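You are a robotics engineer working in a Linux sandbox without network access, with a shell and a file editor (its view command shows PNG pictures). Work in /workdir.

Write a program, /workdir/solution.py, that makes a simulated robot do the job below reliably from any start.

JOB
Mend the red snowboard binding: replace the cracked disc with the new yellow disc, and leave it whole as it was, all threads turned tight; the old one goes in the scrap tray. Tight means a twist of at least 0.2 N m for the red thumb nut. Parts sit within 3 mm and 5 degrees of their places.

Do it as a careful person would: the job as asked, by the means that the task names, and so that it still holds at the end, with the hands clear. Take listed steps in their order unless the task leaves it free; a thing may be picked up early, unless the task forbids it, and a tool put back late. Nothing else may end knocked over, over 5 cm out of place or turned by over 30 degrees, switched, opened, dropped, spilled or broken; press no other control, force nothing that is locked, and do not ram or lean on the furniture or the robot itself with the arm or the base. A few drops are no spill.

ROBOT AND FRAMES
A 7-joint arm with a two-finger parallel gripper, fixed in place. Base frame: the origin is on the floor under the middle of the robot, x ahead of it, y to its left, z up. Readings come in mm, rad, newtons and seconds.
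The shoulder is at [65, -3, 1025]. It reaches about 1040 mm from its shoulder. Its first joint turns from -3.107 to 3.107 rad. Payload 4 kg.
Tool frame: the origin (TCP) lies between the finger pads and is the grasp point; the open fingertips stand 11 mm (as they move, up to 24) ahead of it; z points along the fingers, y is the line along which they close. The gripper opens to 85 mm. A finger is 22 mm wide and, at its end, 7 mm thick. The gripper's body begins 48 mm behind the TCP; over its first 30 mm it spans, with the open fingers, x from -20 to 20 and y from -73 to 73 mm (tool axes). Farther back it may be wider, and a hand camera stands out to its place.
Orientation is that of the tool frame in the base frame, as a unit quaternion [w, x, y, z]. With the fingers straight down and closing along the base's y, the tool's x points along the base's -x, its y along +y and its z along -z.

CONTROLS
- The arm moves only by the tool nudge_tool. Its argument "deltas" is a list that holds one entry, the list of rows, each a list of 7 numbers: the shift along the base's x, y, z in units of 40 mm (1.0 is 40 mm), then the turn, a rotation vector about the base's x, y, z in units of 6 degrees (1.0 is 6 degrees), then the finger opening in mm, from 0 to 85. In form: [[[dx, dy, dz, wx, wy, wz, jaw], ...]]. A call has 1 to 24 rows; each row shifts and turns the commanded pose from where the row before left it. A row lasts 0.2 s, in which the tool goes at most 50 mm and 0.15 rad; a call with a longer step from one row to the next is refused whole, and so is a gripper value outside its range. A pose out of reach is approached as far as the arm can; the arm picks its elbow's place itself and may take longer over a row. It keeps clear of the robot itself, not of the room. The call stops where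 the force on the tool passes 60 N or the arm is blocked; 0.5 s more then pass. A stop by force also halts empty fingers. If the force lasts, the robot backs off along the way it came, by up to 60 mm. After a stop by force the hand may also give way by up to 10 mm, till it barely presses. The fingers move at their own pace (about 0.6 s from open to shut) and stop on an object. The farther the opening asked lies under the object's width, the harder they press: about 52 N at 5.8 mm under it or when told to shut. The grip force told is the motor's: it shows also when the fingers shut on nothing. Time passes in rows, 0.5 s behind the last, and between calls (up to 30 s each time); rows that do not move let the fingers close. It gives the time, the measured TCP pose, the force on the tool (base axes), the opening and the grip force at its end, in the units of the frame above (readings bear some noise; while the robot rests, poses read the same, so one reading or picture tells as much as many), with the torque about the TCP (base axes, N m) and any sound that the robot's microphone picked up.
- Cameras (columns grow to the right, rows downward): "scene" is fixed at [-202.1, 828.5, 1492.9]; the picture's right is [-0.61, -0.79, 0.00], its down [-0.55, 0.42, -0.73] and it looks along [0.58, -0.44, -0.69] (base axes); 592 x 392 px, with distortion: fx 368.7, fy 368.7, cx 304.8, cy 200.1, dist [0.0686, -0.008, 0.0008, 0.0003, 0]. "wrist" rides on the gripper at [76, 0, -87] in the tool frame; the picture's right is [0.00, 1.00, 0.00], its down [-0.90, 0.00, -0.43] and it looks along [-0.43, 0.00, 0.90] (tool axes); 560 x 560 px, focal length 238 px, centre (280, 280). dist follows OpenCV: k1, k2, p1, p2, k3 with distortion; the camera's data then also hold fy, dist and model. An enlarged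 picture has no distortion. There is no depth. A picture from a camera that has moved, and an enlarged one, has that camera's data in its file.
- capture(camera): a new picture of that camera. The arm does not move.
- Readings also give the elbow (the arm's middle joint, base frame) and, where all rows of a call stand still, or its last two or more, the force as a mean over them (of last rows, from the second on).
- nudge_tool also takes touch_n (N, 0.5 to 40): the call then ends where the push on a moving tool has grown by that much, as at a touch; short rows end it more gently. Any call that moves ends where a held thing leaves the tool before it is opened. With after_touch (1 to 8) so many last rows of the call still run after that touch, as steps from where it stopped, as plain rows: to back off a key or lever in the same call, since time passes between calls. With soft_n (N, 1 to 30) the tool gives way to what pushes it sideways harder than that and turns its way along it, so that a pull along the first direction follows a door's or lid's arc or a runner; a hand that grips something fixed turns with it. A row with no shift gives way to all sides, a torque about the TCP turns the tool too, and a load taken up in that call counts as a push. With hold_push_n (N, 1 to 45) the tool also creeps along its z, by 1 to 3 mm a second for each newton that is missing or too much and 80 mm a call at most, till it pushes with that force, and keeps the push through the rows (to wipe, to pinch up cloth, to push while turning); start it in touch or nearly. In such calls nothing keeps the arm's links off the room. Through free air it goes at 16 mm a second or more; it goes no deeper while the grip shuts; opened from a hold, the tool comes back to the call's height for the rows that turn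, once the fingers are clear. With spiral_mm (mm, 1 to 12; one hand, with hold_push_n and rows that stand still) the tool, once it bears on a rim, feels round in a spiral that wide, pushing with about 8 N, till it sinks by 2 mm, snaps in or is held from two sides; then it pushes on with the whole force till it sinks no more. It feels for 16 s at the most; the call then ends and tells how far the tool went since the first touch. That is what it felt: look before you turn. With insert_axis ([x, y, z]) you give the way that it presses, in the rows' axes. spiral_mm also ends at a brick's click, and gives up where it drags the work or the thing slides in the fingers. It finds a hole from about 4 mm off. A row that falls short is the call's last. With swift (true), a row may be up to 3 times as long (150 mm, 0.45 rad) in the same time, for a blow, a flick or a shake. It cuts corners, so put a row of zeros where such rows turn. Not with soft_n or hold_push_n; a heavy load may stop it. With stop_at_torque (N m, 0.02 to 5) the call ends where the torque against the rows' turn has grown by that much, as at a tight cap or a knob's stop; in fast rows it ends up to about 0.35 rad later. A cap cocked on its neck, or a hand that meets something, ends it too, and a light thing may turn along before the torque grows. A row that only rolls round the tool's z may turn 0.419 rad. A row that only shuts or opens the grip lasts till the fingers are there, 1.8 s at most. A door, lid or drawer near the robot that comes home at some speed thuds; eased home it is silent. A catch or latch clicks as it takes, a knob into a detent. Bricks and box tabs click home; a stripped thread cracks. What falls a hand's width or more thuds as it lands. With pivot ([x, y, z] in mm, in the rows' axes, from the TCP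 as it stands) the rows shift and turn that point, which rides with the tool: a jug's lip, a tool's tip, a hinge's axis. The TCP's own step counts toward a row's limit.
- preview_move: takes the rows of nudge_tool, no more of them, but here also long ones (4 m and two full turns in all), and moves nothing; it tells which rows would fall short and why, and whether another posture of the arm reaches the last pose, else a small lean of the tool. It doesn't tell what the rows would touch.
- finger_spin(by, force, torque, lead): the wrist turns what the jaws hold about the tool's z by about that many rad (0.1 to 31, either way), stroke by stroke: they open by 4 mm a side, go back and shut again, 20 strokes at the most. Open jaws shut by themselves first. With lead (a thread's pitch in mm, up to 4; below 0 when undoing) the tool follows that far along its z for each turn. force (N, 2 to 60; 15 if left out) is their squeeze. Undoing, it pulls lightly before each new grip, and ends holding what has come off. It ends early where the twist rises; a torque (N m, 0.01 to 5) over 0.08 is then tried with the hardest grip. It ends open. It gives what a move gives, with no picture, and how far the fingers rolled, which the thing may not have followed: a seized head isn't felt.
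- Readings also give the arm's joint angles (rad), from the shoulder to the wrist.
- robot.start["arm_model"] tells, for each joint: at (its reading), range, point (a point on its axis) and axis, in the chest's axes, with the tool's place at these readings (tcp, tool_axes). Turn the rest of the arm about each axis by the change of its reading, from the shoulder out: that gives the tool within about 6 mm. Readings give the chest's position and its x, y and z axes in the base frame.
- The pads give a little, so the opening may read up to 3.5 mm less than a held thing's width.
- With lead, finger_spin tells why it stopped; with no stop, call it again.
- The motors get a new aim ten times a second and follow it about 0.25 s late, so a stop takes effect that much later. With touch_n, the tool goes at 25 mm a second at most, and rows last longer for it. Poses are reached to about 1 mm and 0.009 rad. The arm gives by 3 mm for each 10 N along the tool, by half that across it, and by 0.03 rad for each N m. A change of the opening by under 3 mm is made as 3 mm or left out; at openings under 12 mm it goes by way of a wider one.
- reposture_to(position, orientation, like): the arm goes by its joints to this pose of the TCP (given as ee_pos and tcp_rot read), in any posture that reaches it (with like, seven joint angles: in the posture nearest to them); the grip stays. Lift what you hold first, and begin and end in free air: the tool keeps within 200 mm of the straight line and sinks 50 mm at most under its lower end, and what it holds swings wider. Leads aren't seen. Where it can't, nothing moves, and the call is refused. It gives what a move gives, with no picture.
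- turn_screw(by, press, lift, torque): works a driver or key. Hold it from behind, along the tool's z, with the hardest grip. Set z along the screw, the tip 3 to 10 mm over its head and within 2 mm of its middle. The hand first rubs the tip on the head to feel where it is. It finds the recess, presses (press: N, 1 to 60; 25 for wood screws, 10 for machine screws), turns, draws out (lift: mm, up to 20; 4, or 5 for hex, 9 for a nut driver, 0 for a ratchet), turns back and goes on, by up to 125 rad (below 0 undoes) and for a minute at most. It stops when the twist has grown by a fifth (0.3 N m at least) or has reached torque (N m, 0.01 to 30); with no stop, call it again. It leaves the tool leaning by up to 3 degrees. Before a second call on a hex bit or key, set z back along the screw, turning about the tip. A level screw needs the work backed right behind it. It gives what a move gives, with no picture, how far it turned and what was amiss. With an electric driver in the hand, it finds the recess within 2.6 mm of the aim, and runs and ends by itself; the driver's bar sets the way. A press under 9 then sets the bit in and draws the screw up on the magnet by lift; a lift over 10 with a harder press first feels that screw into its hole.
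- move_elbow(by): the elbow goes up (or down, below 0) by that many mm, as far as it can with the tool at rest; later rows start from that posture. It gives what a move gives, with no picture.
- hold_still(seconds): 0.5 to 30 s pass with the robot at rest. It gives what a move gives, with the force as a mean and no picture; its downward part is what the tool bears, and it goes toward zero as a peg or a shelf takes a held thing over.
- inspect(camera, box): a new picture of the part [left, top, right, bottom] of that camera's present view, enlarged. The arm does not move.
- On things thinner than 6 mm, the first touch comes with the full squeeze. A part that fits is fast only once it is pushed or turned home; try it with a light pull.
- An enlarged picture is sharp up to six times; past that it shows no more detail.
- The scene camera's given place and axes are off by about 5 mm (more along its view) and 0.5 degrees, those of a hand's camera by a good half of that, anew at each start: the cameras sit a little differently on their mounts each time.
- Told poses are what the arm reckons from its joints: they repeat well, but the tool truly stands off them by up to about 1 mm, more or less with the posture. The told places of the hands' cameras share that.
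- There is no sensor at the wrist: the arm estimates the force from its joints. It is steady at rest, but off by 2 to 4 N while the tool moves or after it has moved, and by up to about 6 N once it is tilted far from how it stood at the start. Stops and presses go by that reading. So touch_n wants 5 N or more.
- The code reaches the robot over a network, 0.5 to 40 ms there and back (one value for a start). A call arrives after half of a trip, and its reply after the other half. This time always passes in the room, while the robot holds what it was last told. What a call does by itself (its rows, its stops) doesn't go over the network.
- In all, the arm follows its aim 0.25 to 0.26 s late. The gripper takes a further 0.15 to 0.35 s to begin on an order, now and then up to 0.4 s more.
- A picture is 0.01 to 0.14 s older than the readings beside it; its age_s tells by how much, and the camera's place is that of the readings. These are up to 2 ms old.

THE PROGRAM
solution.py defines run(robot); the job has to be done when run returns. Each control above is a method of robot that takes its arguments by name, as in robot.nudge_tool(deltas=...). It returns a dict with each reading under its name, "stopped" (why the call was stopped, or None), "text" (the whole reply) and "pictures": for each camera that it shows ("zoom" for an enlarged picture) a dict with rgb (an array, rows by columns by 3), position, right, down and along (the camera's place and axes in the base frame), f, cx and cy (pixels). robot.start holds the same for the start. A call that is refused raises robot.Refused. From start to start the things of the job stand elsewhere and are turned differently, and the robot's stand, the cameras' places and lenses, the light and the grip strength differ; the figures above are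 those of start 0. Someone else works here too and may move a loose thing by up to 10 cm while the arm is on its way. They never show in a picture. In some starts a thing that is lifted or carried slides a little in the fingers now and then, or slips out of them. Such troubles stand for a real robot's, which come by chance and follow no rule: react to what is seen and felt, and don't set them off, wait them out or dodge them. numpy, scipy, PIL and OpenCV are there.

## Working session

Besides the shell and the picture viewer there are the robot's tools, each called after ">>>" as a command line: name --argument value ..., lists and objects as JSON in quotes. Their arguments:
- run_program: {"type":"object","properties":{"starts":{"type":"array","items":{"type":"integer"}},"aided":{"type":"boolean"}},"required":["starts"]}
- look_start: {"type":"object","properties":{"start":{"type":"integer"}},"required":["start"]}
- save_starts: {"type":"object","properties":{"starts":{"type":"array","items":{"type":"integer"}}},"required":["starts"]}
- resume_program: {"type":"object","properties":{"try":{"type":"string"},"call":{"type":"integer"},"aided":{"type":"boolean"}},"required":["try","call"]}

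Start 0 reads:
time_s: 0.0
ee_pos: [263.4, 377.2, 1060.6]
tcp_rot: [0.0, 0.0, 1.0, 0.0]
wrist_force: [0.0, 0.0, 0.0]
wrist_torque: [0.01, 0.01, 0.0]
grip_width: 85.3
grasp_force: 0.0
joint angles: [1.038, 0.29, -0.049, 1.468, 0.014, 1.384, 2.054]
elbow: [126.0, 99.9, 1428.0]
chest position: [0.0, 0.4, 1024.9]
chest axes: [[1.0, 0.0, 0.0], [0.0, 1.0, 0.0], [0.0, 0.0, 1.0]]
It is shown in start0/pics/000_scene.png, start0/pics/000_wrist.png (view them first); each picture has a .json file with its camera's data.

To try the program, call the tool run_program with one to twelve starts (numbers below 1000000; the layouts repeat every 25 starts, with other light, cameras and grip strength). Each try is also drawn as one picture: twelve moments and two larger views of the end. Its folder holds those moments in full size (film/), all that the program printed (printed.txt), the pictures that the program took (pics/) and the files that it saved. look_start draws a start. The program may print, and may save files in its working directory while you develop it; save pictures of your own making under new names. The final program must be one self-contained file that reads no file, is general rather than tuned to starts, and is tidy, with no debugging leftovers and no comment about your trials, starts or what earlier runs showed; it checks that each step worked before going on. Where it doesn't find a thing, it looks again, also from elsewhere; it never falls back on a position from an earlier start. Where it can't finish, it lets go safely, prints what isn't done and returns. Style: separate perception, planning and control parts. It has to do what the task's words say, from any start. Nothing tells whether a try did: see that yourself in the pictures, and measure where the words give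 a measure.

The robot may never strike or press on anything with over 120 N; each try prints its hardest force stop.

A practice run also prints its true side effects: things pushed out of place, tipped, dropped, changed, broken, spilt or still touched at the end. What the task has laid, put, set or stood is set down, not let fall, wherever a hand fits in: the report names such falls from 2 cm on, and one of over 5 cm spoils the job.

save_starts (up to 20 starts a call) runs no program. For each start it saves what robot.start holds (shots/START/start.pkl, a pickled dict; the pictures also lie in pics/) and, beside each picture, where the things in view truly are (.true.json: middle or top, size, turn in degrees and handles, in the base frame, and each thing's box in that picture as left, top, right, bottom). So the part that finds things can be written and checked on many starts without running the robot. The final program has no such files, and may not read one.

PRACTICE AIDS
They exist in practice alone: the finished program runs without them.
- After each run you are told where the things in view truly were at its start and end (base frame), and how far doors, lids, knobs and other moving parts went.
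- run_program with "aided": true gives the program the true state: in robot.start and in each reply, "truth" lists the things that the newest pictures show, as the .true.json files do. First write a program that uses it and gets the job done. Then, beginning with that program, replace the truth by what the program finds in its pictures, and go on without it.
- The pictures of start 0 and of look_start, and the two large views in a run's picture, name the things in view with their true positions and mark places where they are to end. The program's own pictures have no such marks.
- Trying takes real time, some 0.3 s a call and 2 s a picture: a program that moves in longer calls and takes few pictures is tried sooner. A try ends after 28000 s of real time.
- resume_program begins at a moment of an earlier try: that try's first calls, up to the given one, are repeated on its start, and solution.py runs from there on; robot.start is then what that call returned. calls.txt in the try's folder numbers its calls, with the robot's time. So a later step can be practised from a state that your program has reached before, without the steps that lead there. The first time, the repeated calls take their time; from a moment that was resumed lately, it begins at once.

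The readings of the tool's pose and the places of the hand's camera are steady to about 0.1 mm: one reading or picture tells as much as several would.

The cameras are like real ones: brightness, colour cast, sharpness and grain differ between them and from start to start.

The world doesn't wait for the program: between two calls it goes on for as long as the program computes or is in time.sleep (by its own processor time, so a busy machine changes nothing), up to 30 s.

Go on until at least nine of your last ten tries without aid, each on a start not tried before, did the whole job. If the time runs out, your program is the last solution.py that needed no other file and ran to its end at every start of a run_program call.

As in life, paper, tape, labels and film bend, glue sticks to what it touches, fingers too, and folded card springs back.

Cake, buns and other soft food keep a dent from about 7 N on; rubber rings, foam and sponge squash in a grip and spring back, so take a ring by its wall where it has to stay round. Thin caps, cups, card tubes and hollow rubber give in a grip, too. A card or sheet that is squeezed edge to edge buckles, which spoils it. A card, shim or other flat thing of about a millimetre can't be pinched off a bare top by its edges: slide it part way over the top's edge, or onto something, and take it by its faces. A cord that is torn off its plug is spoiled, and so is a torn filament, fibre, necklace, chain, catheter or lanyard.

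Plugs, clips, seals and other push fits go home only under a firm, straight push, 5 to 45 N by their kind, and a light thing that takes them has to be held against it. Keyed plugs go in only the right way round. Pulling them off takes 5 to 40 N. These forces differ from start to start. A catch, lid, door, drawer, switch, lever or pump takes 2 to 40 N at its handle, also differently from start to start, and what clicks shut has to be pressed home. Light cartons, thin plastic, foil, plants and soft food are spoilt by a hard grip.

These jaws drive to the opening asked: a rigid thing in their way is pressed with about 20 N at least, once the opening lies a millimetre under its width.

```bash
cd /workdir; ls -laR . | head -50; cat start0/pics/*.json; nproc; free -g; python3 -c "import cv2, numpy, scipy, sys; print(cv2.__version__, numpy.__version__, scipy.__version__, sys.version)"
```

```text
.:
total 16
drwxr-xr-x  4 agent agent 4096 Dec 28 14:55 .
drwxr-xr-x 22 root  root  4096 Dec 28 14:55 ..
drwxr-xr-x  2 agent agent 4096 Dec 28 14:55 pics
drwxr-xr-x  3 agent agent 4096 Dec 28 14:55 start0

./pics:
total 8
drwxr-xr-x 2 agent agent 4096 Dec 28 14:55 .
drwxr-xr-x 4 agent agent 4096 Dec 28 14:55 ..

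./start0:
total 12
drwxr-xr-x 3 agent agent 4096 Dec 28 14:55 .
drwxr-xr-x 4 agent agent 4096 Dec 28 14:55 ..
drwxr-xr-x 2 agent agent 4096 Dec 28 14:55 pics

./start0/pics:
total 748
drwxr-xr-x 2 agent agent   4096 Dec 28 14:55 .
drwxr-xr-x 3 agent agent   4096 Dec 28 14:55 ..
-rw-r--r-- 1 agent agent    273 Jan  1  1970 000_scene.json
-rw-r--r-- 1 agent agent 341716 Jan  1  1970 000_scene.png
-rw-r--r-- 1 agent agent    190 Jan  1  1970 000_wrist.json
-rw-r--r-- 1 agent agent 402151 Jan  1  1970 000_wrist.png
{"position": [-202.1, 828.5, 1492.9], "right": [-0.6074, -0.7944, 0.0], "down": [-0.546, 0.4175, -0.7263], "along": [0.577, -0.4412, -0.6873], "f": 368.7, "cx": 304.8, "cy": 200.1, "fy": 368.7, "dist": [0.0686, -0.008, 0.0008, 0.0003, 0], "model": "radial", "age_s": 0.037}{"position": [187.0, 377.8, 1148.4], "right": [-0.0006, 1.0, 0.001], "down": [0.903, 0.0001, 0.4297], "along": [0.4297, 0.0012, -0.903], "f": 237.5, "cx": 280.0, "cy": 280.0, "age_s": 0.042}2
               total        used        free      shared  buff/cache   available
Mem:               3           0           3           0           0           3
Swap:              0           0           0
4.12.0 2.3.5 1.16.1 3.13.15 (main, Aug  5 2026, 12:25:43) [GCC 15.3.0]
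```

View /workdir/start0/pics/000_scene.png

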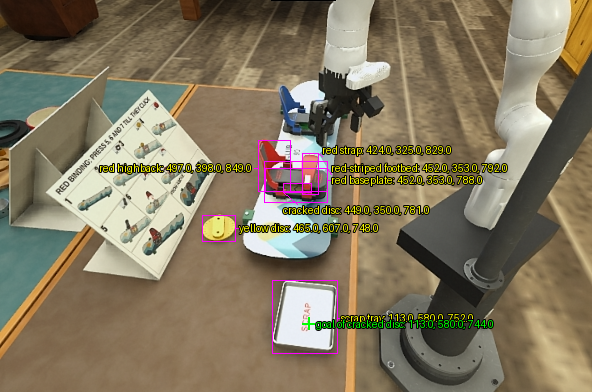

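View /workdir/start0/pics/000_wrist.png

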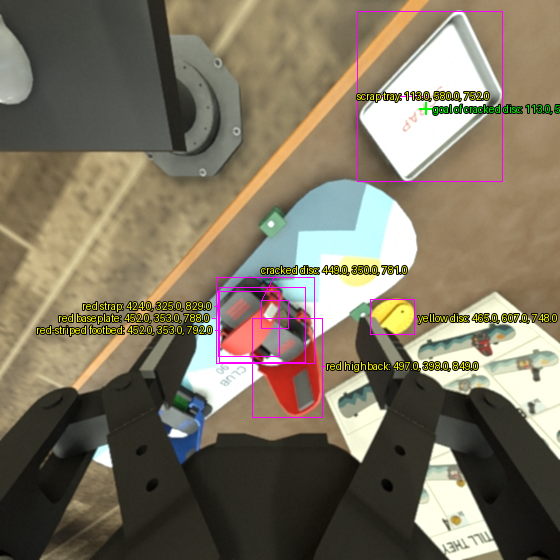

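>>> save_starts --starts '[0,1,2,3,4,5,6,7,8,9,10,11,12]'

```text
shots/0: start.pkl, pics/000_scene.true.json, pics/000_wrist.true.json
shots/1: start.pkl, pics/000_scene.true.json, pics/000_wrist.true.json
shots/2: start.pkl, pics/000_scene.true.json, pics/000_wrist.true.json
shots/3: start.pkl, pics/000_scene.true.json, pics/000_wrist.true.json
shots/4: start.pkl, pics/000_scene.true.json, pics/000_wrist.true.json
shots/5: start.pkl, pics/000_scene.true.json, pics/000_wrist.true.json
shots/6: start.pkl, pics/000_scene.true.json, pics/000_wrist.true.json
shots/7: start.pkl, pics/000_scene.true.json, pics/000_wrist.true.json
shots/8: start.pkl, pics/000_scene.true.json, pics/000_wrist.true.json
shots/9: start.pkl, pics/000_scene.true.json, pics/000_wrist.true.json
shots/10: start.pkl, pics/000_scene.true.json, pics/000_wrist.true.json
shots/11: start.pkl, pics/000_scene.true.json, pics/000_wrist.true.json
shots/12: start.pkl, pics/000_scene.true.json, pics/000_wrist.true.json
```

```bash
cd /workdir; ls -R shots | head -30; cat shots/0/pics/*true.json; python3 -c "
import pickle
d=pickle.load(open('shots/0/start.pkl','rb'))
for k,v in d.items():
    if k!='pictures': print(k,':',v)
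for c,p in d['pictures'].items():
    print(c,{k:(v if k!='rgb' else v.shape) for k,v in p.items()})
"
```

```text
shots:
0
1
10
11
12
2
3
4
5
6
7
8
9

shots/0:
pics
start.pkl

shots/0/pics:
000_scene.json
000_scene.png
000_scene.true.json
000_wrist.json
000_wrist.png
000_wrist.true.json

shots/1:
pics
start.pkl
{"time_s": 0.0, "things": [{"name": "red baseplate", "centre": [452.0, 353.0, 788.0], "size": [138.0, 180.0, 33.0], "yaw": -45.0, "tilt": 0, "foot_top_z": [772.0, 805.0], "box": [264, 161, 327, 202]}, {"name": "yellow disc", "centre": [465.0, 607.0, 748.0], "size": [88.0, 88.0, 16.0], "yaw": -120.0, "tilt": 0, "foot_top_z": [740.0, 756.0], "box": [202, 215, 235, 241]}, {"name": "red-striped footbed", "centre": [452.0, 353.0, 792.0], "size": [76.0, 177.0, 29.0], "yaw": -45.0, "tilt": 0, "foot_top_z": [777.0, 806.0], "box": [265, 168, 327, 191]}, {"name": "red highback", "centre": [497.0, 398.0, 849.0], "size": [129.0, 76.0, 119.0], "yaw": -45.0, "tilt": 0, "foot_top_z": [790.0, 909.0], "box": [258, 140, 290, 191]}, {"name": "red strap", "centre": [424.0, 325.0, 829.0], "size": [132.0, 44.0, 77.0], "yaw": -45.0, "tilt": 0, "foot_top_z": [790.0, 867.0], "box": [302, 153, 318, 194]}, {"name": "cracked disc", "centre": [449.0, 350.0, 781.0], "size": [88.0, 88.0, 16.0], "yaw": -45.0, "tilt": 0, "foot_top_z": [772.0, 789.0], "box": [283, 183, 311, 192]}, {"name": "bind scrap", "top": [113.0, 580.0, 744.0], "size": [144.0, 119.0], "yaw": -45.0}, {"name": "scrap tray", "centre": [113.0, 580.0, 752.0], "size": [150.0, 125.0, 24.0], "yaw": -45.0, "tilt": 0, "foot_top_z": [740.0, 764.0], "box": [272, 280, 337, 353]}]}{"time_s": 0.0, "things": [{"name": "red baseplate", "centre": [452.0, 353.0, 788.0], "size": [138.0, 180.0, 33.0], "yaw": -45.0, "tilt": 0, "foot_top_z": [772.0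, 805.0], "box": [216, 277, 314, 363]}, {"name": "yellow disc", "centre": [465.0, 607.0, 748.0], "size": [88.0, 88.0, 16.0], "yaw": -120.0, "tilt": 0, "foot_top_z": [740.0, 756.0], "box": [370, 299, 414, 334]}, {"name": "red-striped footbed", "centre": [452.0, 353.0, 792.0], "size": [76.0, 177.0, 29.0], "yaw": -45.0, "tilt": 0, "foot_top_z": [777.0, 806.0], "box": [219, 287, 305, 362]}, {"name": "red highback", "centre": [497.0, 398.0, 849.0], "size": [129.0, 76.0, 119.0], "yaw": -45.0, "tilt": 0, "foot_top_z": [790.0, 909.0], "box": [252, 318, 322, 417]}, {"name": "red strap", "centre": [424.0, 325.0, 829.0], "size": [132.0, 44.0, 77.0], "yaw": -45.0, "tilt": 0, "foot_top_z": [790.0, 867.0], "box": [218, 291, 279, 356]}, {"name": "cracked disc", "centre": [449.0, 350.0, 781.0], "size": [88.0, 88.0, 16.0], "yaw": -45.0, "tilt": 0, "foot_top_z": [772.0, 789.0], "box": [261, 300, 288, 328]}, {"name": "bind scrap", "top": [113.0, 580.0, 744.0], "size": [144.0, 119.0], "yaw": -45.0}, {"name": "scrap tray", "centre": [113.0, 580.0, 752.0], "size": [150.0, 125.0, 24.0], "yaw": -45.0, "tilt": 0, "foot_top_z": [740.0, 764.0], "box": [357, 11, 502, 181]}]}stopped : None
text : time_s: 0.0
ee_pos: [263.4, 377.2, 1060.6]
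tcp_rot: [0.0, 0.0, 1.0, 0.0]
wrist_force: [0.0, 0.0, 0.0]
wrist_torque: [0.01, 0.01, 0.0]
grip_width: 85.3
grasp_force: 0.0
joint angles: [1.038, 0.29, -0.049, 1.468, 0.014, 1.384, 2.054]
elbow: [126.0, 99.9, 1428.0]
chest position: [0.0, 0.4, 1024.9]
chest axes: [[1.0, 0.0, 0.0], [0.0, 1.0, 0.0], [0.0, 0.0, 1.0]]
time_s : 0.0
ee_pos : [263.4, 377.2, 1060.6]
tcp_rot : [0.0, 0.0, 1.0, 0.0]
wrist_force : [0.0, 0.0, 0.0]
wrist_torque : [0.01, 0.01, 0.0]
grip_width : 85.3
grasp_force : 0.0
joint angles : [1.038, 0.29, -0.049, 1.468, 0.014, 1.384, 2.054]
elbow : [126.0, 99.9, 1428.0]
chest position : [0.0, 0.4, 1024.9]
chest axes : [[1.0, 0.0, 0.0], [0.0, 1.0, 0.0], [0.0, 0.0, 1.0]]
arm_model : {'at': [1.0376, 0.28955, -0.04922, 1.46747, 0.01449, 1.38474, 2.0546], 'range': [[-3.05433, 3.05433], [-2.19911, 2.19911], [-3.05433, 3.05433], [0.03491, 2.53073], [-3.05433, 3.05433], [-2.04204, 2.04204], [-3.05433, 3.05433]], 'point': [[60.0, 0.0, -128.4], [64.6, -2.7, 0.0], [100.6, 45.7, 201.6], [125.5, 100.4, 403.3], [215.1, 284.8, 364.9], [263.3, 377.1, 345.3], [263.2, 377.2, 177.9]], 'axis': [[0.0, 0.0, 1.0], [-0.8612, 0.5082, 0.0], [-0.1451, -0.2458, -0.9584], [-0.8842, 0.467, 0.0141], [-0.4567, -0.8702, 0.1848], [-0.8855, 0.4646, -0.0002], [-0.0003, -0.0001, 1.0]], 'slides': [False, False, False, False, False, False, False], 'tcp': [263.2, 377.2, 35.8], 'tool_axes': [[-1.0, -0.0006, -0.0003], [-0.0006, 1.0, 0.0001], [0.0003, 0.0001, -1.0]]}
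scene {'position': array([-202.1,  828.5, 1492.9]), 'right': array([-0.6074, -0.7944,  0.    ]), 'down': array([-0.546 ,  0.4175, -0.7263]), 'along': array([ 0.577 , -0.4412, -0.6873]), 'f': 368.7, 'cx': 304.8, 'cy': 200.1, 'fy': 368.7, 'dist': array([ 0.0686, -0.008 ,  0.0008,  0.0003,  0.    ]), 'model': 'radial', 'age_s': 0.037, 'rgb': (392, 592, 3)}
wrist {'position': array([ 187. ,  377.8, 1148.4]), 'right': array([-6.e-04,  1.e+00,  1.e-03]), 'down': array([9.030e-01, 1.000e-04, 4.297e-01]), 'along': array([ 0.4297,  0.0012, -0.903 ]), 'f': 237.5, 'cx': 280.0, 'cy': 280.0, 'age_s': 0.042, 'rgb': (560, 560, 3)}
```

```bash
cd /workdir; ls; python3 -c "
import json
for s in range(13):
    d=json.load(open(f'shots/{s}/pics/000_scene.true.json'))
    import pickle
    p=pickle.load(open(f'shots/{s}/start.pkl','rb'))
    print(s,p['ee_pos'],p['tcp_rot'],p['chest position'], p['pictures']['scene']['position'],p['pictures']['wrist']['f'])
    for t in d['things']:
        print('   ',t['name'],t.get('centre',t.get('top')),t['size'],t['yaw'],t.get('foot_top_z'))
"
python3 -c "
from PIL import Image
W=Image.new('RGB',(592*3,392*4))
for s in range(12):
    W.paste(Image.open(f'/workdir/shots/{s}/pics/000_scene.png'),((s%3)*592,(s//3)*392))
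W.save('/workdir/pics/m_scene.png')
W=Image.new('RGB',(560*4,560*3))
for s in range(12):
    W.paste(Image.open(f'/workdir/shots/{s}/pics/000_wrist.png'),((s%4)*560,(s//4)*560))
W.save('/workdir/pics/m_wrist.png')
"
```

```text
pics
shots
start0
0 [263.4, 377.2, 1060.6] [0.0, 0.0, 1.0, 0.0] [0.0, 0.4, 1024.9] [-202.1  828.5 1492.9] 237.5
    red baseplate [452.0, 353.0, 788.0] [138.0, 180.0, 33.0] -45.0 [772.0, 805.0]
    yellow disc [465.0, 607.0, 748.0] [88.0, 88.0, 16.0] -120.0 [740.0, 756.0]
    red-striped footbed [452.0, 353.0, 792.0] [76.0, 177.0, 29.0] -45.0 [777.0, 806.0]
    red highback [497.0, 398.0, 849.0] [129.0, 76.0, 119.0] -45.0 [790.0, 909.0]
    red strap [424.0, 325.0, 829.0] [132.0, 44.0, 77.0] -45.0 [790.0, 867.0]
    cracked disc [449.0, 350.0, 781.0] [88.0, 88.0, 16.0] -45.0 [772.0, 789.0]
    bind scrap [113.0, 580.0, 744.0] [144.0, 119.0] -45.0 None
    scrap tray [113.0, 580.0, 752.0] [150.0, 125.0, 24.0] -45.0 [740.0, 764.0]
1 [255.0, 276.2, 1108.4] [0.0, 0.0, 1.0, 0.0] [0.2, -0.1, 1024.7] [ 663.1 -403.6 1625. ] 237.5
    red baseplate [346.0, 388.0, 788.0] [138.0, 180.0, 33.0] -45.0 [772.0, 805.0]
    yellow disc [298.0, 689.0, 748.0] [88.0, 88.0, 16.0] -105.0 [740.0, 756.0]
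    red-striped footbed [346.0, 389.0, 792.0] [76.0, 177.0, 29.0] -45.0 [777.0, 806.0]
    red highback [391.0, 434.0, 849.0] [129.0, 76.0, 119.0] -45.0 [790.0, 909.0]
    red strap [318.0, 361.0, 829.0] [132.0, 44.0, 77.0] -45.0 [790.0, 867.0]
    cracked disc [343.0, 385.0, 781.0] [88.0, 88.0, 16.0] -45.0 [772.0, 789.0]
    bind scrap [61.0, 723.0, 744.0] [144.0, 119.0] 137.0 None
    blue strap [544.0, 134.0, 829.0] [132.0, 44.0, 77.0] -45.0 [790.0, 867.0]
2 [11.7, 376.0, 1150.7] [0.0, -0.001, 1.0, 0.0] [0.1, -0.0, 1025.0] [ 821.9 -762.1 2284.1] 237.5
    red baseplate [346.0, 388.0, 788.0] [138.0, 180.0, 33.0] -45.0 [772.0, 805.0]
    yellow disc [268.0, 772.0, 748.0] [88.0, 88.0, 16.0] 26.0 [740.0, 756.0]
    red-striped footbed [346.0, 389.0, 792.0] [76.0, 177.0, 29.0] -45.0 [777.0, 806.0]
    red highback [391.0, 434.0, 849.0] [129.0, 76.0, 119.0] -45.0 [790.0, 909.0]
    red strap [318.0, 361.0, 829.0] [132.0, 44.0, 77.0] -45.0 [790.0, 867.0]
    cracked disc [343.0, 385.0, 781.0] [88.0, 88.0, 16.0] -45.0 [772.0, 789.0]
    bind scrap [66.0, 624.0, 744.0] [144.0, 119.0] -82.0 None
3 [375.6, -26.8, 1147.6] [0.001, 0.0, 1.0, 0.0] [-0.0, -0.2, 1024.7] [-140.3 1112.1 1710.2] 237.5
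    red baseplate [519.0, 80.0, 788.0] [138.0, 180.0, 33.0] -90.0 [772.0, 805.0]
    yellow disc [631.0, 568.0, 748.0] [88.0, 88.0, 16.0] -154.0 [740.0, 756.0]
    red-striped footbed [520.0, 80.0, 792.0] [76.0, 177.0, 29.0] -90.0 [777.0, 806.0]
    red highback [583.0, 80.0, 849.0] [129.0, 76.0, 119.0] -90.0 [790.0, 909.0]
    red strap [480.0, 80.0, 829.0] [132.0, 44.0, 77.0] -90.0 [790.0, 867.0]
    cracked disc [515.0, 80.0, 781.0] [88.0, 88.0, 16.0] -90.0 [772.0, 789.0]
    bind scrap [440.0, 480.0, 744.0] [144.0, 119.0] -90.0 None
    blue strap [480.0, -240.0, 829.0] [132.0, 44.0, 77.0] -90.0 [790.0, 867.0]
    blue highback [583.0, -240.0, 849.0] [129.0, 76.0, 119.0] -90.0 [790.0, 909.0]
    blue-striped footbed [519.0, -240.0, 792.0] [76.0, 177.0, 29.0] -90.0 [777.0, 806.0]
    green disc [515.0, -240.0, 781.0] [88.0, 88.0, 16.0] -90.0 [772.0, 789.0]
    blue baseplate [519.0, -240.0, 788.0] [138.0, 180.0, 33.0] -90.0 [772.0, 805.0]
4 [453.7, -74.0, 1063.7] [0.0, 0.0, 1.0, 0.0] [-0.1, -0.1, 1024.8] [-486.6  452.3 1872.3] 237.5
    red baseplate [487.0, 317.0, 788.0] [138.0, 180.0, 33.0] -45.0 [772.0, 805.0]
    yellow disc [387.0, 669.0, 748.0] [88.0, 88.0, 16.0] -69.0 [740.0, 756.0]
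    red-striped footbed [488.0, 318.0, 792.0] [76.0, 177.0, 29.0] -45.0 [777.0, 806.0]
    red highback [533.0, 363.0, 849.0] [129.0, 76.0, 119.0] -45.0 [790.0, 909.0]
    red strap [460.0, 290.0, 829.0] [132.0, 44.0, 77.0] -45.0 [790.0, 867.0]
    cracked disc [484.0, 315.0, 781.0] [88.0, 88.0, 16.0] -45.0 [772.0, 789.0]
    bind scrap [148.0, 544.0, 744.0] [144.0, 119.0] -45.0 None
    blue strap [686.0, 64.0, 829.0] [132.0, 44.0, 77.0] -45.0 [790.0, 867.0]
    blue-striped footbed [714.0, 92.0, 792.0] [76.0, 177.0, 29.0] -45.0 [777.0, 806.0]
    green disc [711.0, 88.0, 781.0] [88.0, 88.0, 16.0] -45.0 [772.0, 789.0]
    blue baseplate [713.0, 91.0, 788.0] [138.0, 180.0, 33.0] -45.0 [772.0, 805.0]
    blue highback [759.0, 137.0, 849.0] [129.0, 76.0, 119.0] -45.0 [790.0, 909.0]
5 [449.8, 154.2, 1150.7] [0.001, 0.0, 1.0, 0.0] [0.1, 0.1, 1024.9] [-198.5  532.6 1773.1] 237.5
    red baseplate [381.0, 494.0, 788.0] [138.0, 180.0, 33.0] -45.0 [772.0, 805.0]
    yellow disc [213.0, 836.0, 748.0] [88.0, 88.0, 16.0] 109.0 [740.0, 756.0]
    red-striped footbed [381.0, 495.0, 792.0] [76.0, 177.0, 29.0] -45.0 [777.0, 806.0]
    red highback [426.0, 540.0, 849.0] [129.0, 76.0, 119.0] -45.0 [790.0, 909.0]
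    red strap [353.0, 467.0, 829.0] [132.0, 44.0, 77.0] -45.0 [790.0, 867.0]
    cracked disc [378.0, 492.0, 781.0] [88.0, 88.0, 16.0] -45.0 [772.0, 789.0]
    bind scrap [42.0, 721.0, 744.0] [144.0, 119.0] -45.0 None
    blue strap [580.0, 241.0, 829.0] [132.0, 44.0, 77.0] -45.0 [790.0, 867.0]
    blue-striped footbed [608.0, 268.0, 792.0] [76.0, 177.0, 29.0] -45.0 [777.0, 806.0]
    blue highback [653.0, 313.0, 849.0] [129.0, 76.0, 119.0] -45.0 [790.0, 909.0]
    green disc [605.0, 265.0, 781.0] [88.0, 88.0, 16.0] -45.0 [772.0, 789.0]
    blue baseplate [607.0, 268.0, 788.0] [138.0, 180.0, 33.0] -45.0 [772.0, 805.0]
6 [59.2, 372.2, 1103.1] [0.0, 0.0, 1.0, 0.002] [-0.1, 0.1, 1024.8] [-141.1  853.2 1570.1] 237.5
    red baseplate [487.0, 459.0, 788.0] [138.0, 180.0, 33.0] -45.0 [772.0, 805.0]
    yellow disc [380.0, 792.0, 748.0] [88.0, 88.0, 16.0] -98.0 [740.0, 756.0]
    red-striped footbed [487.0, 459.0, 792.0] [76.0, 177.0, 29.0] -45.0 [777.0, 806.0]
    red highback [532.0, 504.0, 849.0] [129.0, 76.0, 119.0] -45.0 [790.0, 909.0]
    red strap [460.0, 431.0, 829.0] [132.0, 44.0, 77.0] -45.0 [790.0, 867.0]
    cracked disc [484.0, 456.0, 781.0] [88.0, 88.0, 16.0] -45.0 [772.0, 789.0]
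    bind scrap [204.0, 701.0, 744.0] [144.0, 119.0] 140.0 None
7 [205.3, 315.3, 1142.3] [0.0, 0.0, 1.0, 0.0] [0.1, -0.1, 1024.7] [1073.2 -295.8 1508.4] 237.5
    red baseplate [452.0, 424.0, 788.0] [138.0, 180.0, 33.0] -45.0 [772.0, 805.0]
    yellow disc [299.0, 824.0, 748.0] [88.0, 88.0, 16.0] 141.0 [740.0, 756.0]
    red-striped footbed [452.0, 424.0, 792.0] [76.0, 177.0, 29.0] -45.0 [777.0, 806.0]
    red highback [497.0, 469.0, 849.0] [129.0, 76.0, 119.0] -45.0 [790.0, 909.0]
    red strap [424.0, 396.0, 829.0] [132.0, 44.0, 77.0] -45.0 [790.0, 867.0]
    cracked disc [449.0, 421.0, 781.0] [88.0, 88.0, 16.0] -45.0 [772.0, 789.0]
    bind scrap [113.0, 651.0, 744.0] [144.0, 119.0] -45.0 None
8 [176.4, 331.8, 1091.3] [-0.001, 0.0, 1.0, -0.001] [0.1, 0.0, 1024.7] [ 751.8 -178.6 1787.1] 237.5
    red baseplate [452.0, 424.0, 788.0] [138.0, 180.0, 33.0] -45.0 [772.0, 805.0]
    yellow disc [265.0, 786.0, 748.0] [88.0, 88.0, 16.0] 152.0 [740.0, 756.0]
    red-striped footbed [452.0, 424.0, 792.0] [76.0, 177.0, 29.0] -45.0 [777.0, 806.0]
    red highback [497.0, 469.0, 849.0] [129.0, 76.0, 119.0] -45.0 [790.0, 909.0]
    red strap [424.0, 396.0, 829.0] [132.0, 44.0, 77.0] -45.0 [790.0, 867.0]
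    cracked disc [449.0, 421.0, 781.0] [88.0, 88.0, 16.0] -45.0 [772.0, 789.0]
    bind scrap [113.0, 651.0, 744.0] [144.0, 119.0] -45.0 None
9 [-9.7, 376.3, 1125.5] [-0.001, 0.0, 1.0, 0.0] [-0.0, -0.1, 1024.9] [ 452.  -464.9 1600.7] 237.5
    red baseplate [346.0, 388.0, 788.0] [138.0, 180.0, 33.0] -45.0 [772.0, 805.0]
    yellow disc [250.0, 755.0, 748.0] [88.0, 88.0, 16.0] 26.0 [740.0, 756.0]
    red-striped footbed [346.0, 389.0, 792.0] [76.0, 177.0, 29.0] -45.0 [777.0, 806.0]
    red highback [391.0, 434.0, 849.0] [129.0, 76.0, 119.0] -45.0 [790.0, 909.0]
    red strap [318.0, 361.0, 829.0] [132.0, 44.0, 77.0] -45.0 [790.0, 867.0]
    cracked disc [343.0, 385.0, 781.0] [88.0, 88.0, 16.0] -45.0 [772.0, 789.0]
    bind scrap [7.0, 615.0, 744.0] [144.0, 119.0] -45.0 None
    scrap tray [7.0, 615.0, 752.0] [150.0, 125.0, 24.0] -45.0 [740.0, 764.0]
10 [34.8, 432.1, 1105.9] [0.0, 0.001, 1.0, 0.0] [-0.1, 0.1, 1024.8] [ 733.7 -243.1 1702.5] 237.5
    red baseplate [416.0, 459.0, 788.0] [138.0, 180.0, 33.0] -45.0 [772.0, 805.0]
    yellow disc [306.0, 799.0, 748.0] [88.0, 88.0, 16.0] -36.0 [740.0, 756.0]
    red-striped footbed [417.0, 459.0, 792.0] [76.0, 177.0, 29.0] -45.0 [777.0, 806.0]
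    red highback [462.0, 504.0, 849.0] [129.0, 76.0, 119.0] -45.0 [790.0, 909.0]
    red strap [389.0, 431.0, 829.0] [132.0, 44.0, 77.0] -45.0 [790.0, 867.0]
    cracked disc [414.0, 456.0, 781.0] [88.0, 88.0, 16.0] -45.0 [772.0, 789.0]
    bind scrap [78.0, 686.0, 744.0] [144.0, 119.0] -45.0 None
    scrap tray [78.0, 686.0, 752.0] [150.0, 125.0, 24.0] -45.0 [740.0, 764.0]
11 [86.9, 451.6, 1047.0] [0.0, 0.0, 1.0, -0.001] [-0.0, -0.0, 1024.8] [-383.3  777.4 2009.4] 237.5
    red baseplate [452.0, 494.0, 788.0] [138.0, 180.0, 33.0] -45.0 [772.0, 805.0]
    yellow disc [259.0, 832.0, 748.0] [88.0, 88.0, 16.0] 171.0 [740.0, 756.0]
    red-striped footbed [452.0, 495.0, 792.0] [76.0, 177.0, 29.0] -45.0 [777.0, 806.0]
    red highback [497.0, 540.0, 849.0] [129.0, 76.0, 119.0] -45.0 [790.0, 909.0]
    red strap [424.0, 467.0, 829.0] [132.0, 44.0, 77.0] -45.0 [790.0, 867.0]
    cracked disc [449.0, 492.0, 781.0] [88.0, 88.0, 16.0] -45.0 [772.0, 789.0]
    bind scrap [113.0, 721.0, 744.0] [144.0, 119.0] -45.0 None
    scrap tray [113.0, 721.0, 752.0] [150.0, 125.0, 24.0] -45.0 [740.0, 764.0]
12 [279.6, 364.8, 1086.7] [-0.001, 0.0, 1.0, 0.001] [-0.1, -0.0, 1024.8] [-176.8  731.6 1798.5] 237.5
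    red baseplate [416.0, 459.0, 788.0] [138.0, 180.0, 33.0] -45.0 [772.0, 805.0]
    yellow disc [202.0, 873.0, 748.0] [88.0, 88.0, 16.0] -110.0 [740.0, 756.0]
    red-striped footbed [417.0, 459.0, 792.0] [76.0, 177.0, 29.0] -45.0 [777.0, 806.0]
    red highback [462.0, 504.0, 849.0] [129.0, 76.0, 119.0] -45.0 [790.0, 909.0]
    red strap [389.0, 431.0, 829.0] [132.0, 44.0, 77.0] -45.0 [790.0, 867.0]
    cracked disc [414.0, 456.0, 781.0] [88.0, 88.0, 16.0] -45.0 [772.0, 789.0]
    bind scrap [78.0, 686.0, 744.0] [144.0, 119.0] -45.0 None
    blue strap [615.0, 205.0, 829.0] [132.0, 44.0, 77.0] -45.0 [790.0, 867.0]
```

View /workdir/pics/m_scene.png

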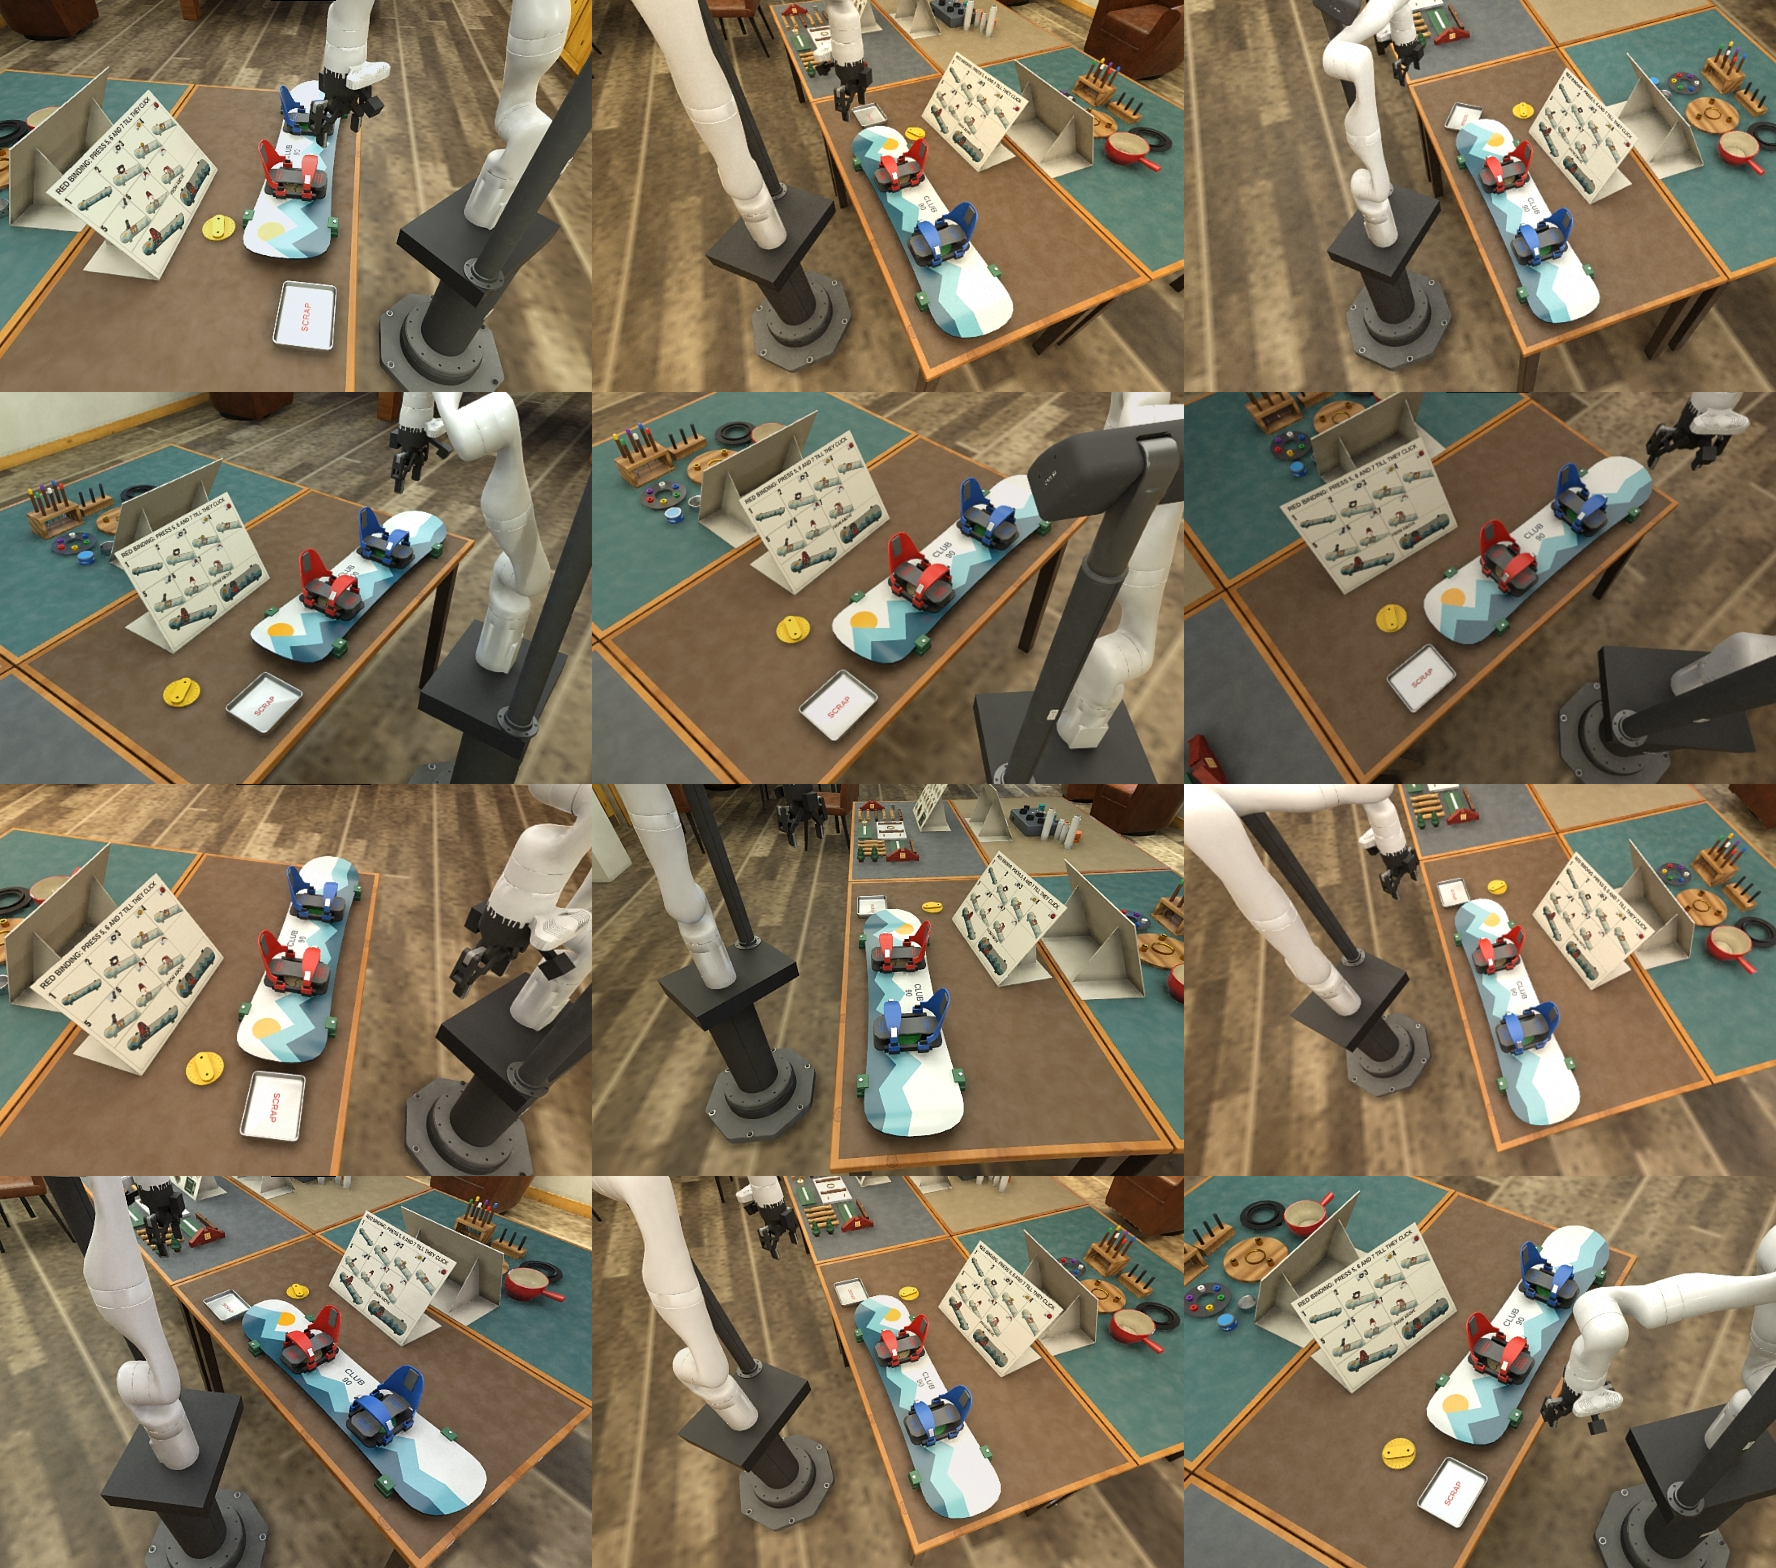

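View /workdir/pics/m_wrist.png

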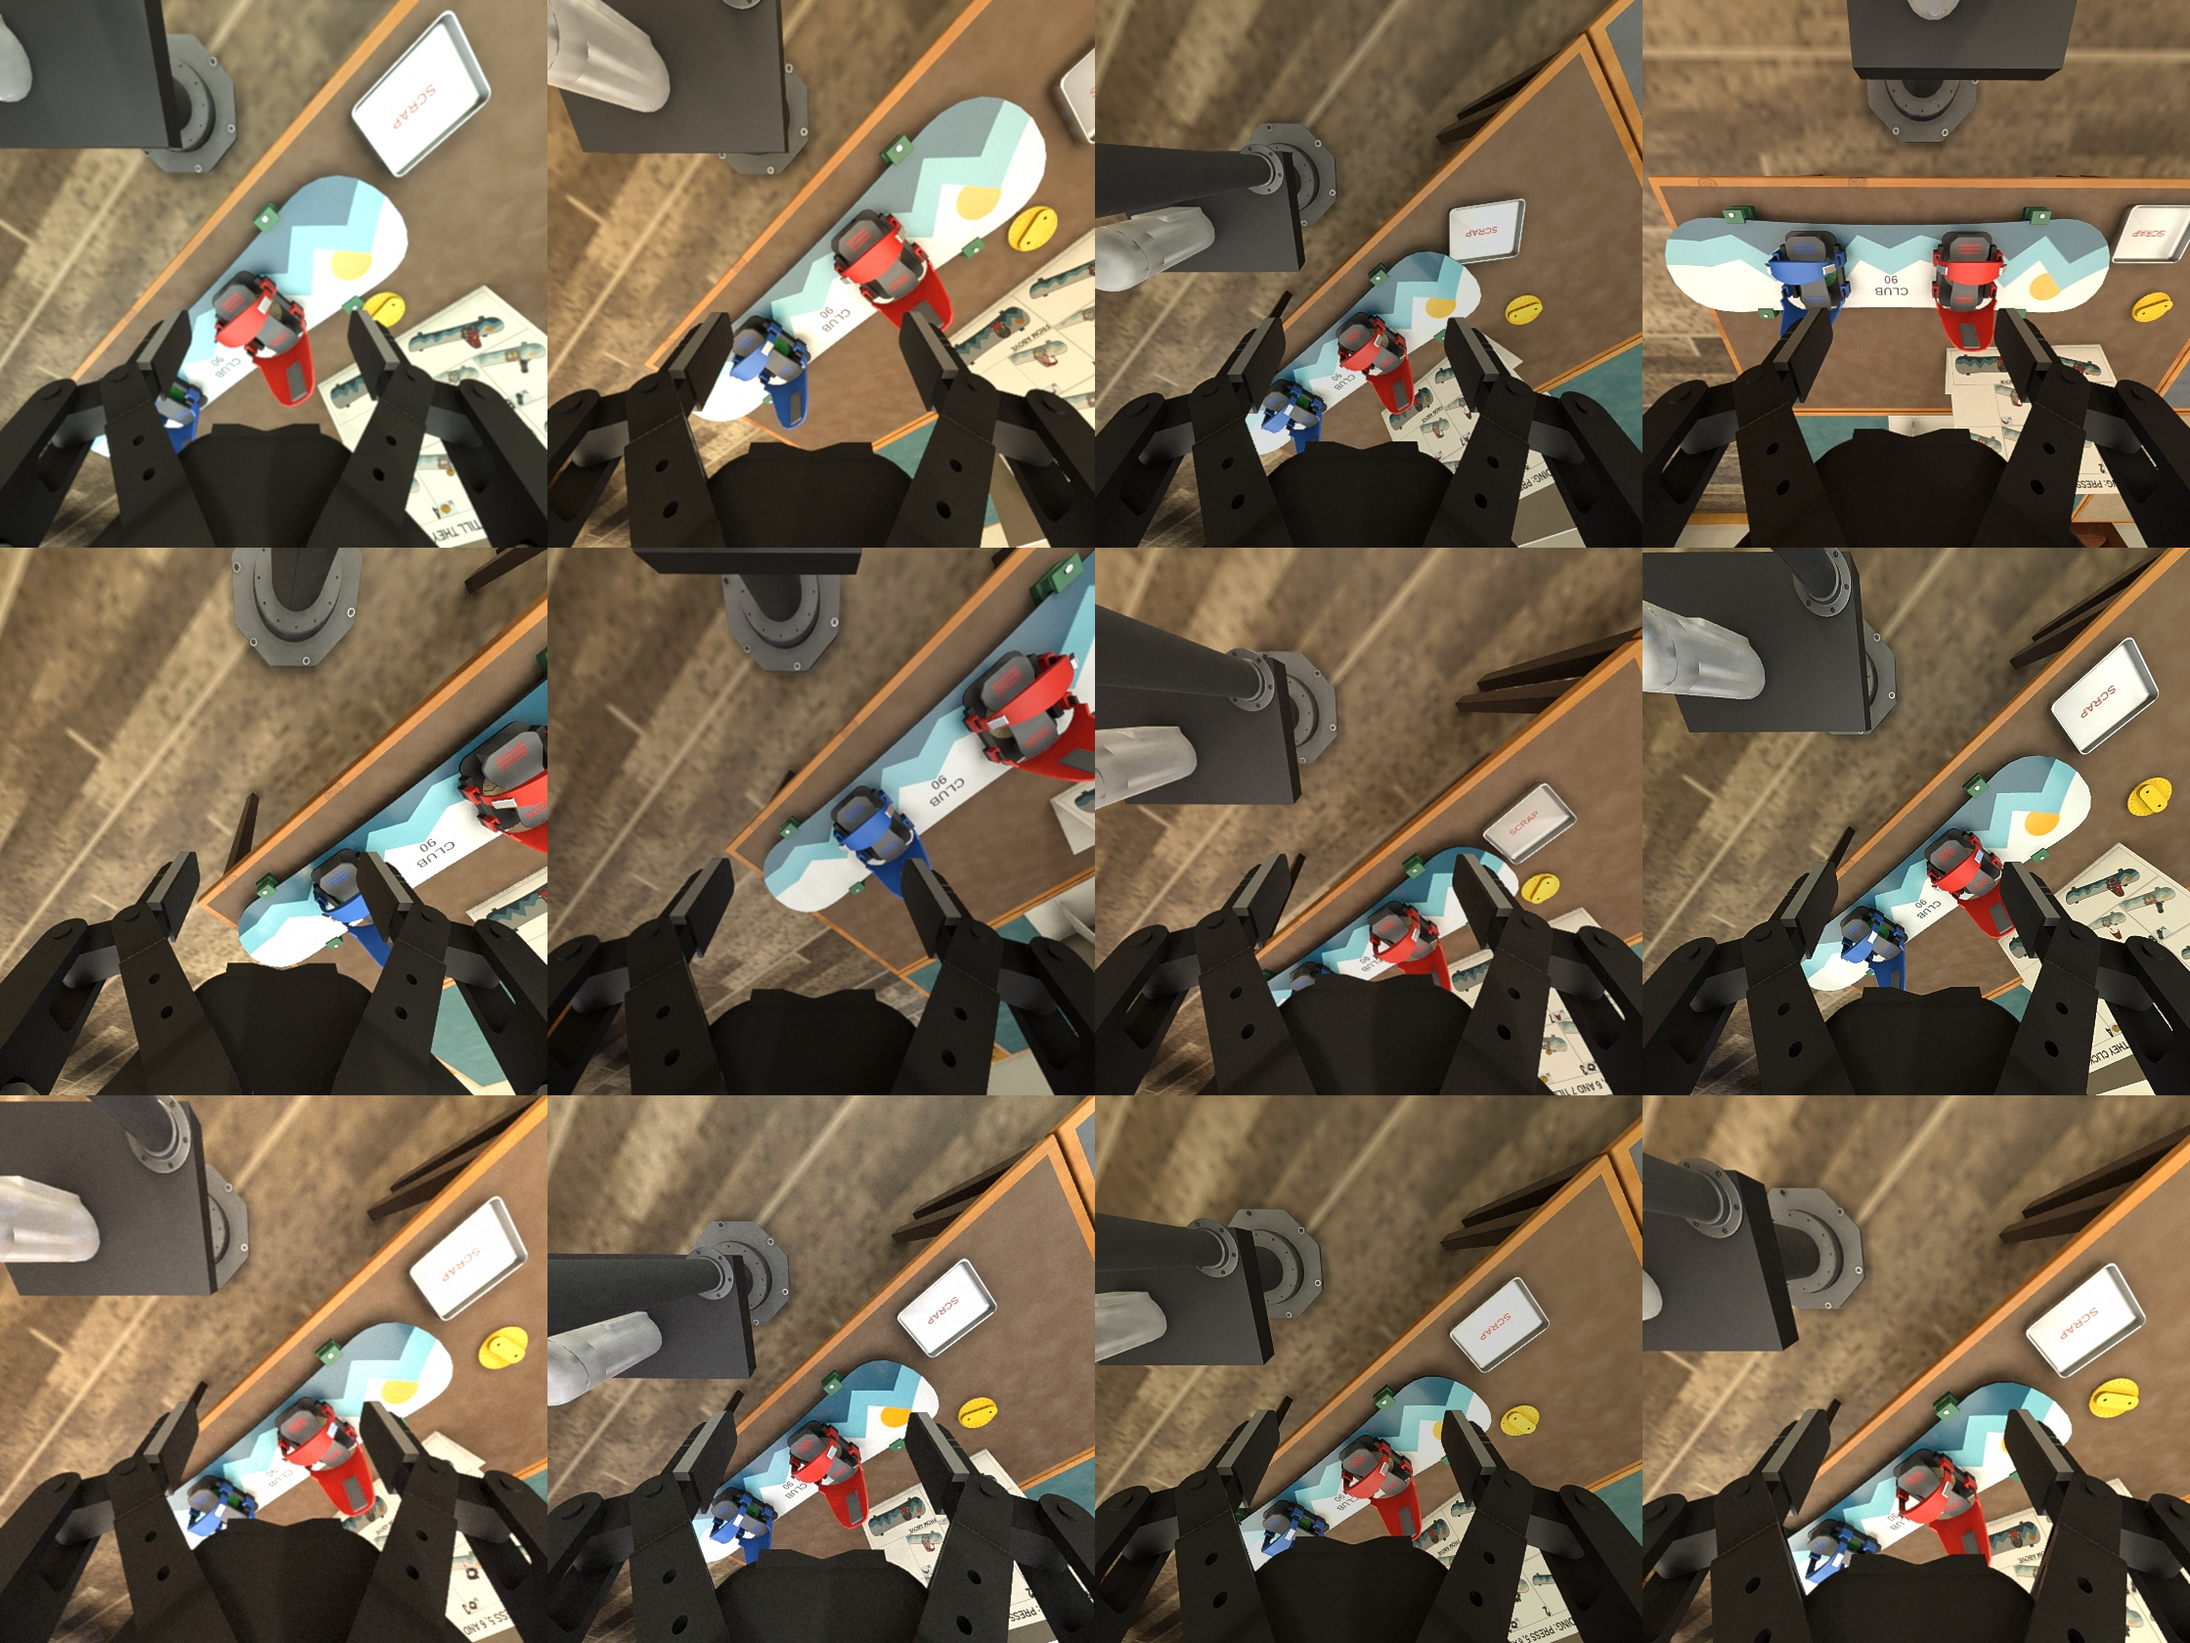

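```bash
mkdir -p /workdir/dev && cd /workdir && cat > dev/lib.py <<'EOF'
import numpy as np, pickle, time
from scipy.spatial.transform import Rotation as Rot
from PIL import Image

def quat_R(q):
    return Rot.from_quat([q[1], q[2], q[3], q[0]]).as_matrix()
def R_quat(R):
    x,y,z,w = Rot.from_matrix(R).as_quat(); return [w,x,y,z]
def Rz(d): return Rot.from_euler('z', d, degrees=True).as_matrix()
def Ry(d): return Rot.from_euler('y', d, degrees=True).as_matrix()
def Rx(d): return Rot.from_euler('x', d, degrees=True).as_matrix()
DOWN = np.diag([-1., 1., -1.])

class Arm:
    def __init__(s, robot):
        s.r = robot; s.last = robot.start; s.jaw = 85.; s.n = 0
        s.O = np.zeros(3); s.B = np.eye(3)
    def frame(s, O, yaw):
        s.O = np.array(O, float); s.B = Rz(yaw)
    @property
    def p(s): return s.B.T @ (np.array(s.last['ee_pos']) - s.O)
    @property
    def R(s): return s.B.T @ quat_R(s.last['tcp_rot'])
    @property
    def F(s): return s.B.T @ np.array(s.last['wrist_force'])
    def log(s, tag=''):
        r = s.last
        e = Rot.from_matrix(s.R @ DOWN.T).as_euler('xyz', degrees=True)
        extra = [l for l in r['text'].split('\n') if not l.startswith(('time_s','ee_pos','tcp_rot','wrist_','grip_w','grasp_f','joint a','elbow','chest','truth'))]
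        print(f"[{r['time_s']:.1f}] {tag} p={np.round(s.p,1)} e={np.round(e,1)} F={np.round(s.F,1)} T={np.round(s.B.T@np.array(r['wrist_torque']),2)} w={r['grip_width']} g={r['grasp_force']} stop={r['stopped']} {' | '.join(extra)[:400]}")
    def rows(s, p, R, jaw, step=40., ang=0.13):
        d = s.B @ (np.array(p, float) - s.p)
        w = s.B @ Rot.from_matrix(R @ s.R.T).as_rotvec()
        n = max(1, int(np.ceil(max(np.linalg.norm(d)/step, np.linalg.norm(w)/ang))))
        return [list(d/n/40) + list(np.degrees(w)/n/6) + [jaw]] * n
    def go(s, p=None, R=None, jaw=None, step=40., tag='go', **kw):
        if jaw is not None: s.jaw = float(jaw)
        p = s.p if p is None else np.array(p, float)
        R = s.R if R is None else R
        while True:
            rows = s.rows(p, R, s.jaw, step)
            s.last = s.r.nudge_tool(deltas=[rows[:24]], **kw)
            if len(rows) <= 24 or s.last['stopped']: break
        s.log(tag)
        return s.last
    def rel(s, d, **kw): return s.go(s.p + np.array(d, float), **kw)
    def grip(s, jaw, n=4):
        s.jaw = float(jaw)
        s.last = s.r.nudge_tool(deltas=[[[0,0,0,0,0,0,s.jaw]]*n]); s.log('grip')
    def shot(s, name, cam='wrist', box=None):
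        r = s.r.capture(camera=cam) if box is None else s.r.inspect(camera=cam, box=box)
        pic = list(r['pictures'].values())[0]
        pickle.dump(dict(pic=pic, ee=r.get('ee_pos', s.last['ee_pos']), q=r.get('tcp_rot', s.last['tcp_rot']), truth=r.get('truth'), O=s.O, B=s.B), open(name + '.pkl', 'wb'))
        Image.fromarray(pic['rgb']).save(name + '.png')
        return pic
    def look(s, target, dist, yaw, pitch):
        """camera looks at target; yaw 0 = looks toward +x of frame; pitch = degrees off straight down"""
        R = Rz(yaw) @ Ry(-(pitch - 25.45)) @ DOWN
        along = R @ np.array([-0.43, 0, 0.903])
        cam = np.array(target, float) - dist * along
        return cam - R @ np.array([76., 0, -87]), R

def thing(truth, name):
    if isinstance(truth, dict): truth = truth.get('things', truth)
    for t in truth:
        if t['name'] == name: return t
EOF
cat > dev/e1.py <<'EOF'
def run(robot):
    a = Arm(robot)
    print(robot.start['truth'])
    a.frame([449, 350, 0], 45)   # x toward the heel, y toward the nose
    a.shot('card_scene', 'scene', [40, 85, 225, 285])
    a.shot('bind_scene', 'scene', [250, 130, 340, 215])
    a.go([-100, 100, 1100], DOWN)
    p, R = a.look([330, 160, 860], 330, 0, 55)
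    a.go(p, R)
    a.shot('card')
    a.shot('card_z', box=[100, 60, 460, 420])
    a.go([0, 0, 1050], DOWN)
    for i, (yaw, pitch, dist) in enumerate([(0, 5, 300), (0, 45, 280), (90, 45, 280), (-90, 45, 280)]):
        p, R = a.look([0, 0, 810], dist, yaw, pitch)
        a.go([p[0], p[1], 1050], R)
        a.go(p, R)
        a.shot(f'b{i}')
        r = a.shot(f'b{i}z', box=[160, 160, 400, 400])
        a.go([p[0], p[1], 1050], R)
EOF
cat dev/lib.py dev/e1.py > solution.py
```

```text
(no output)
```

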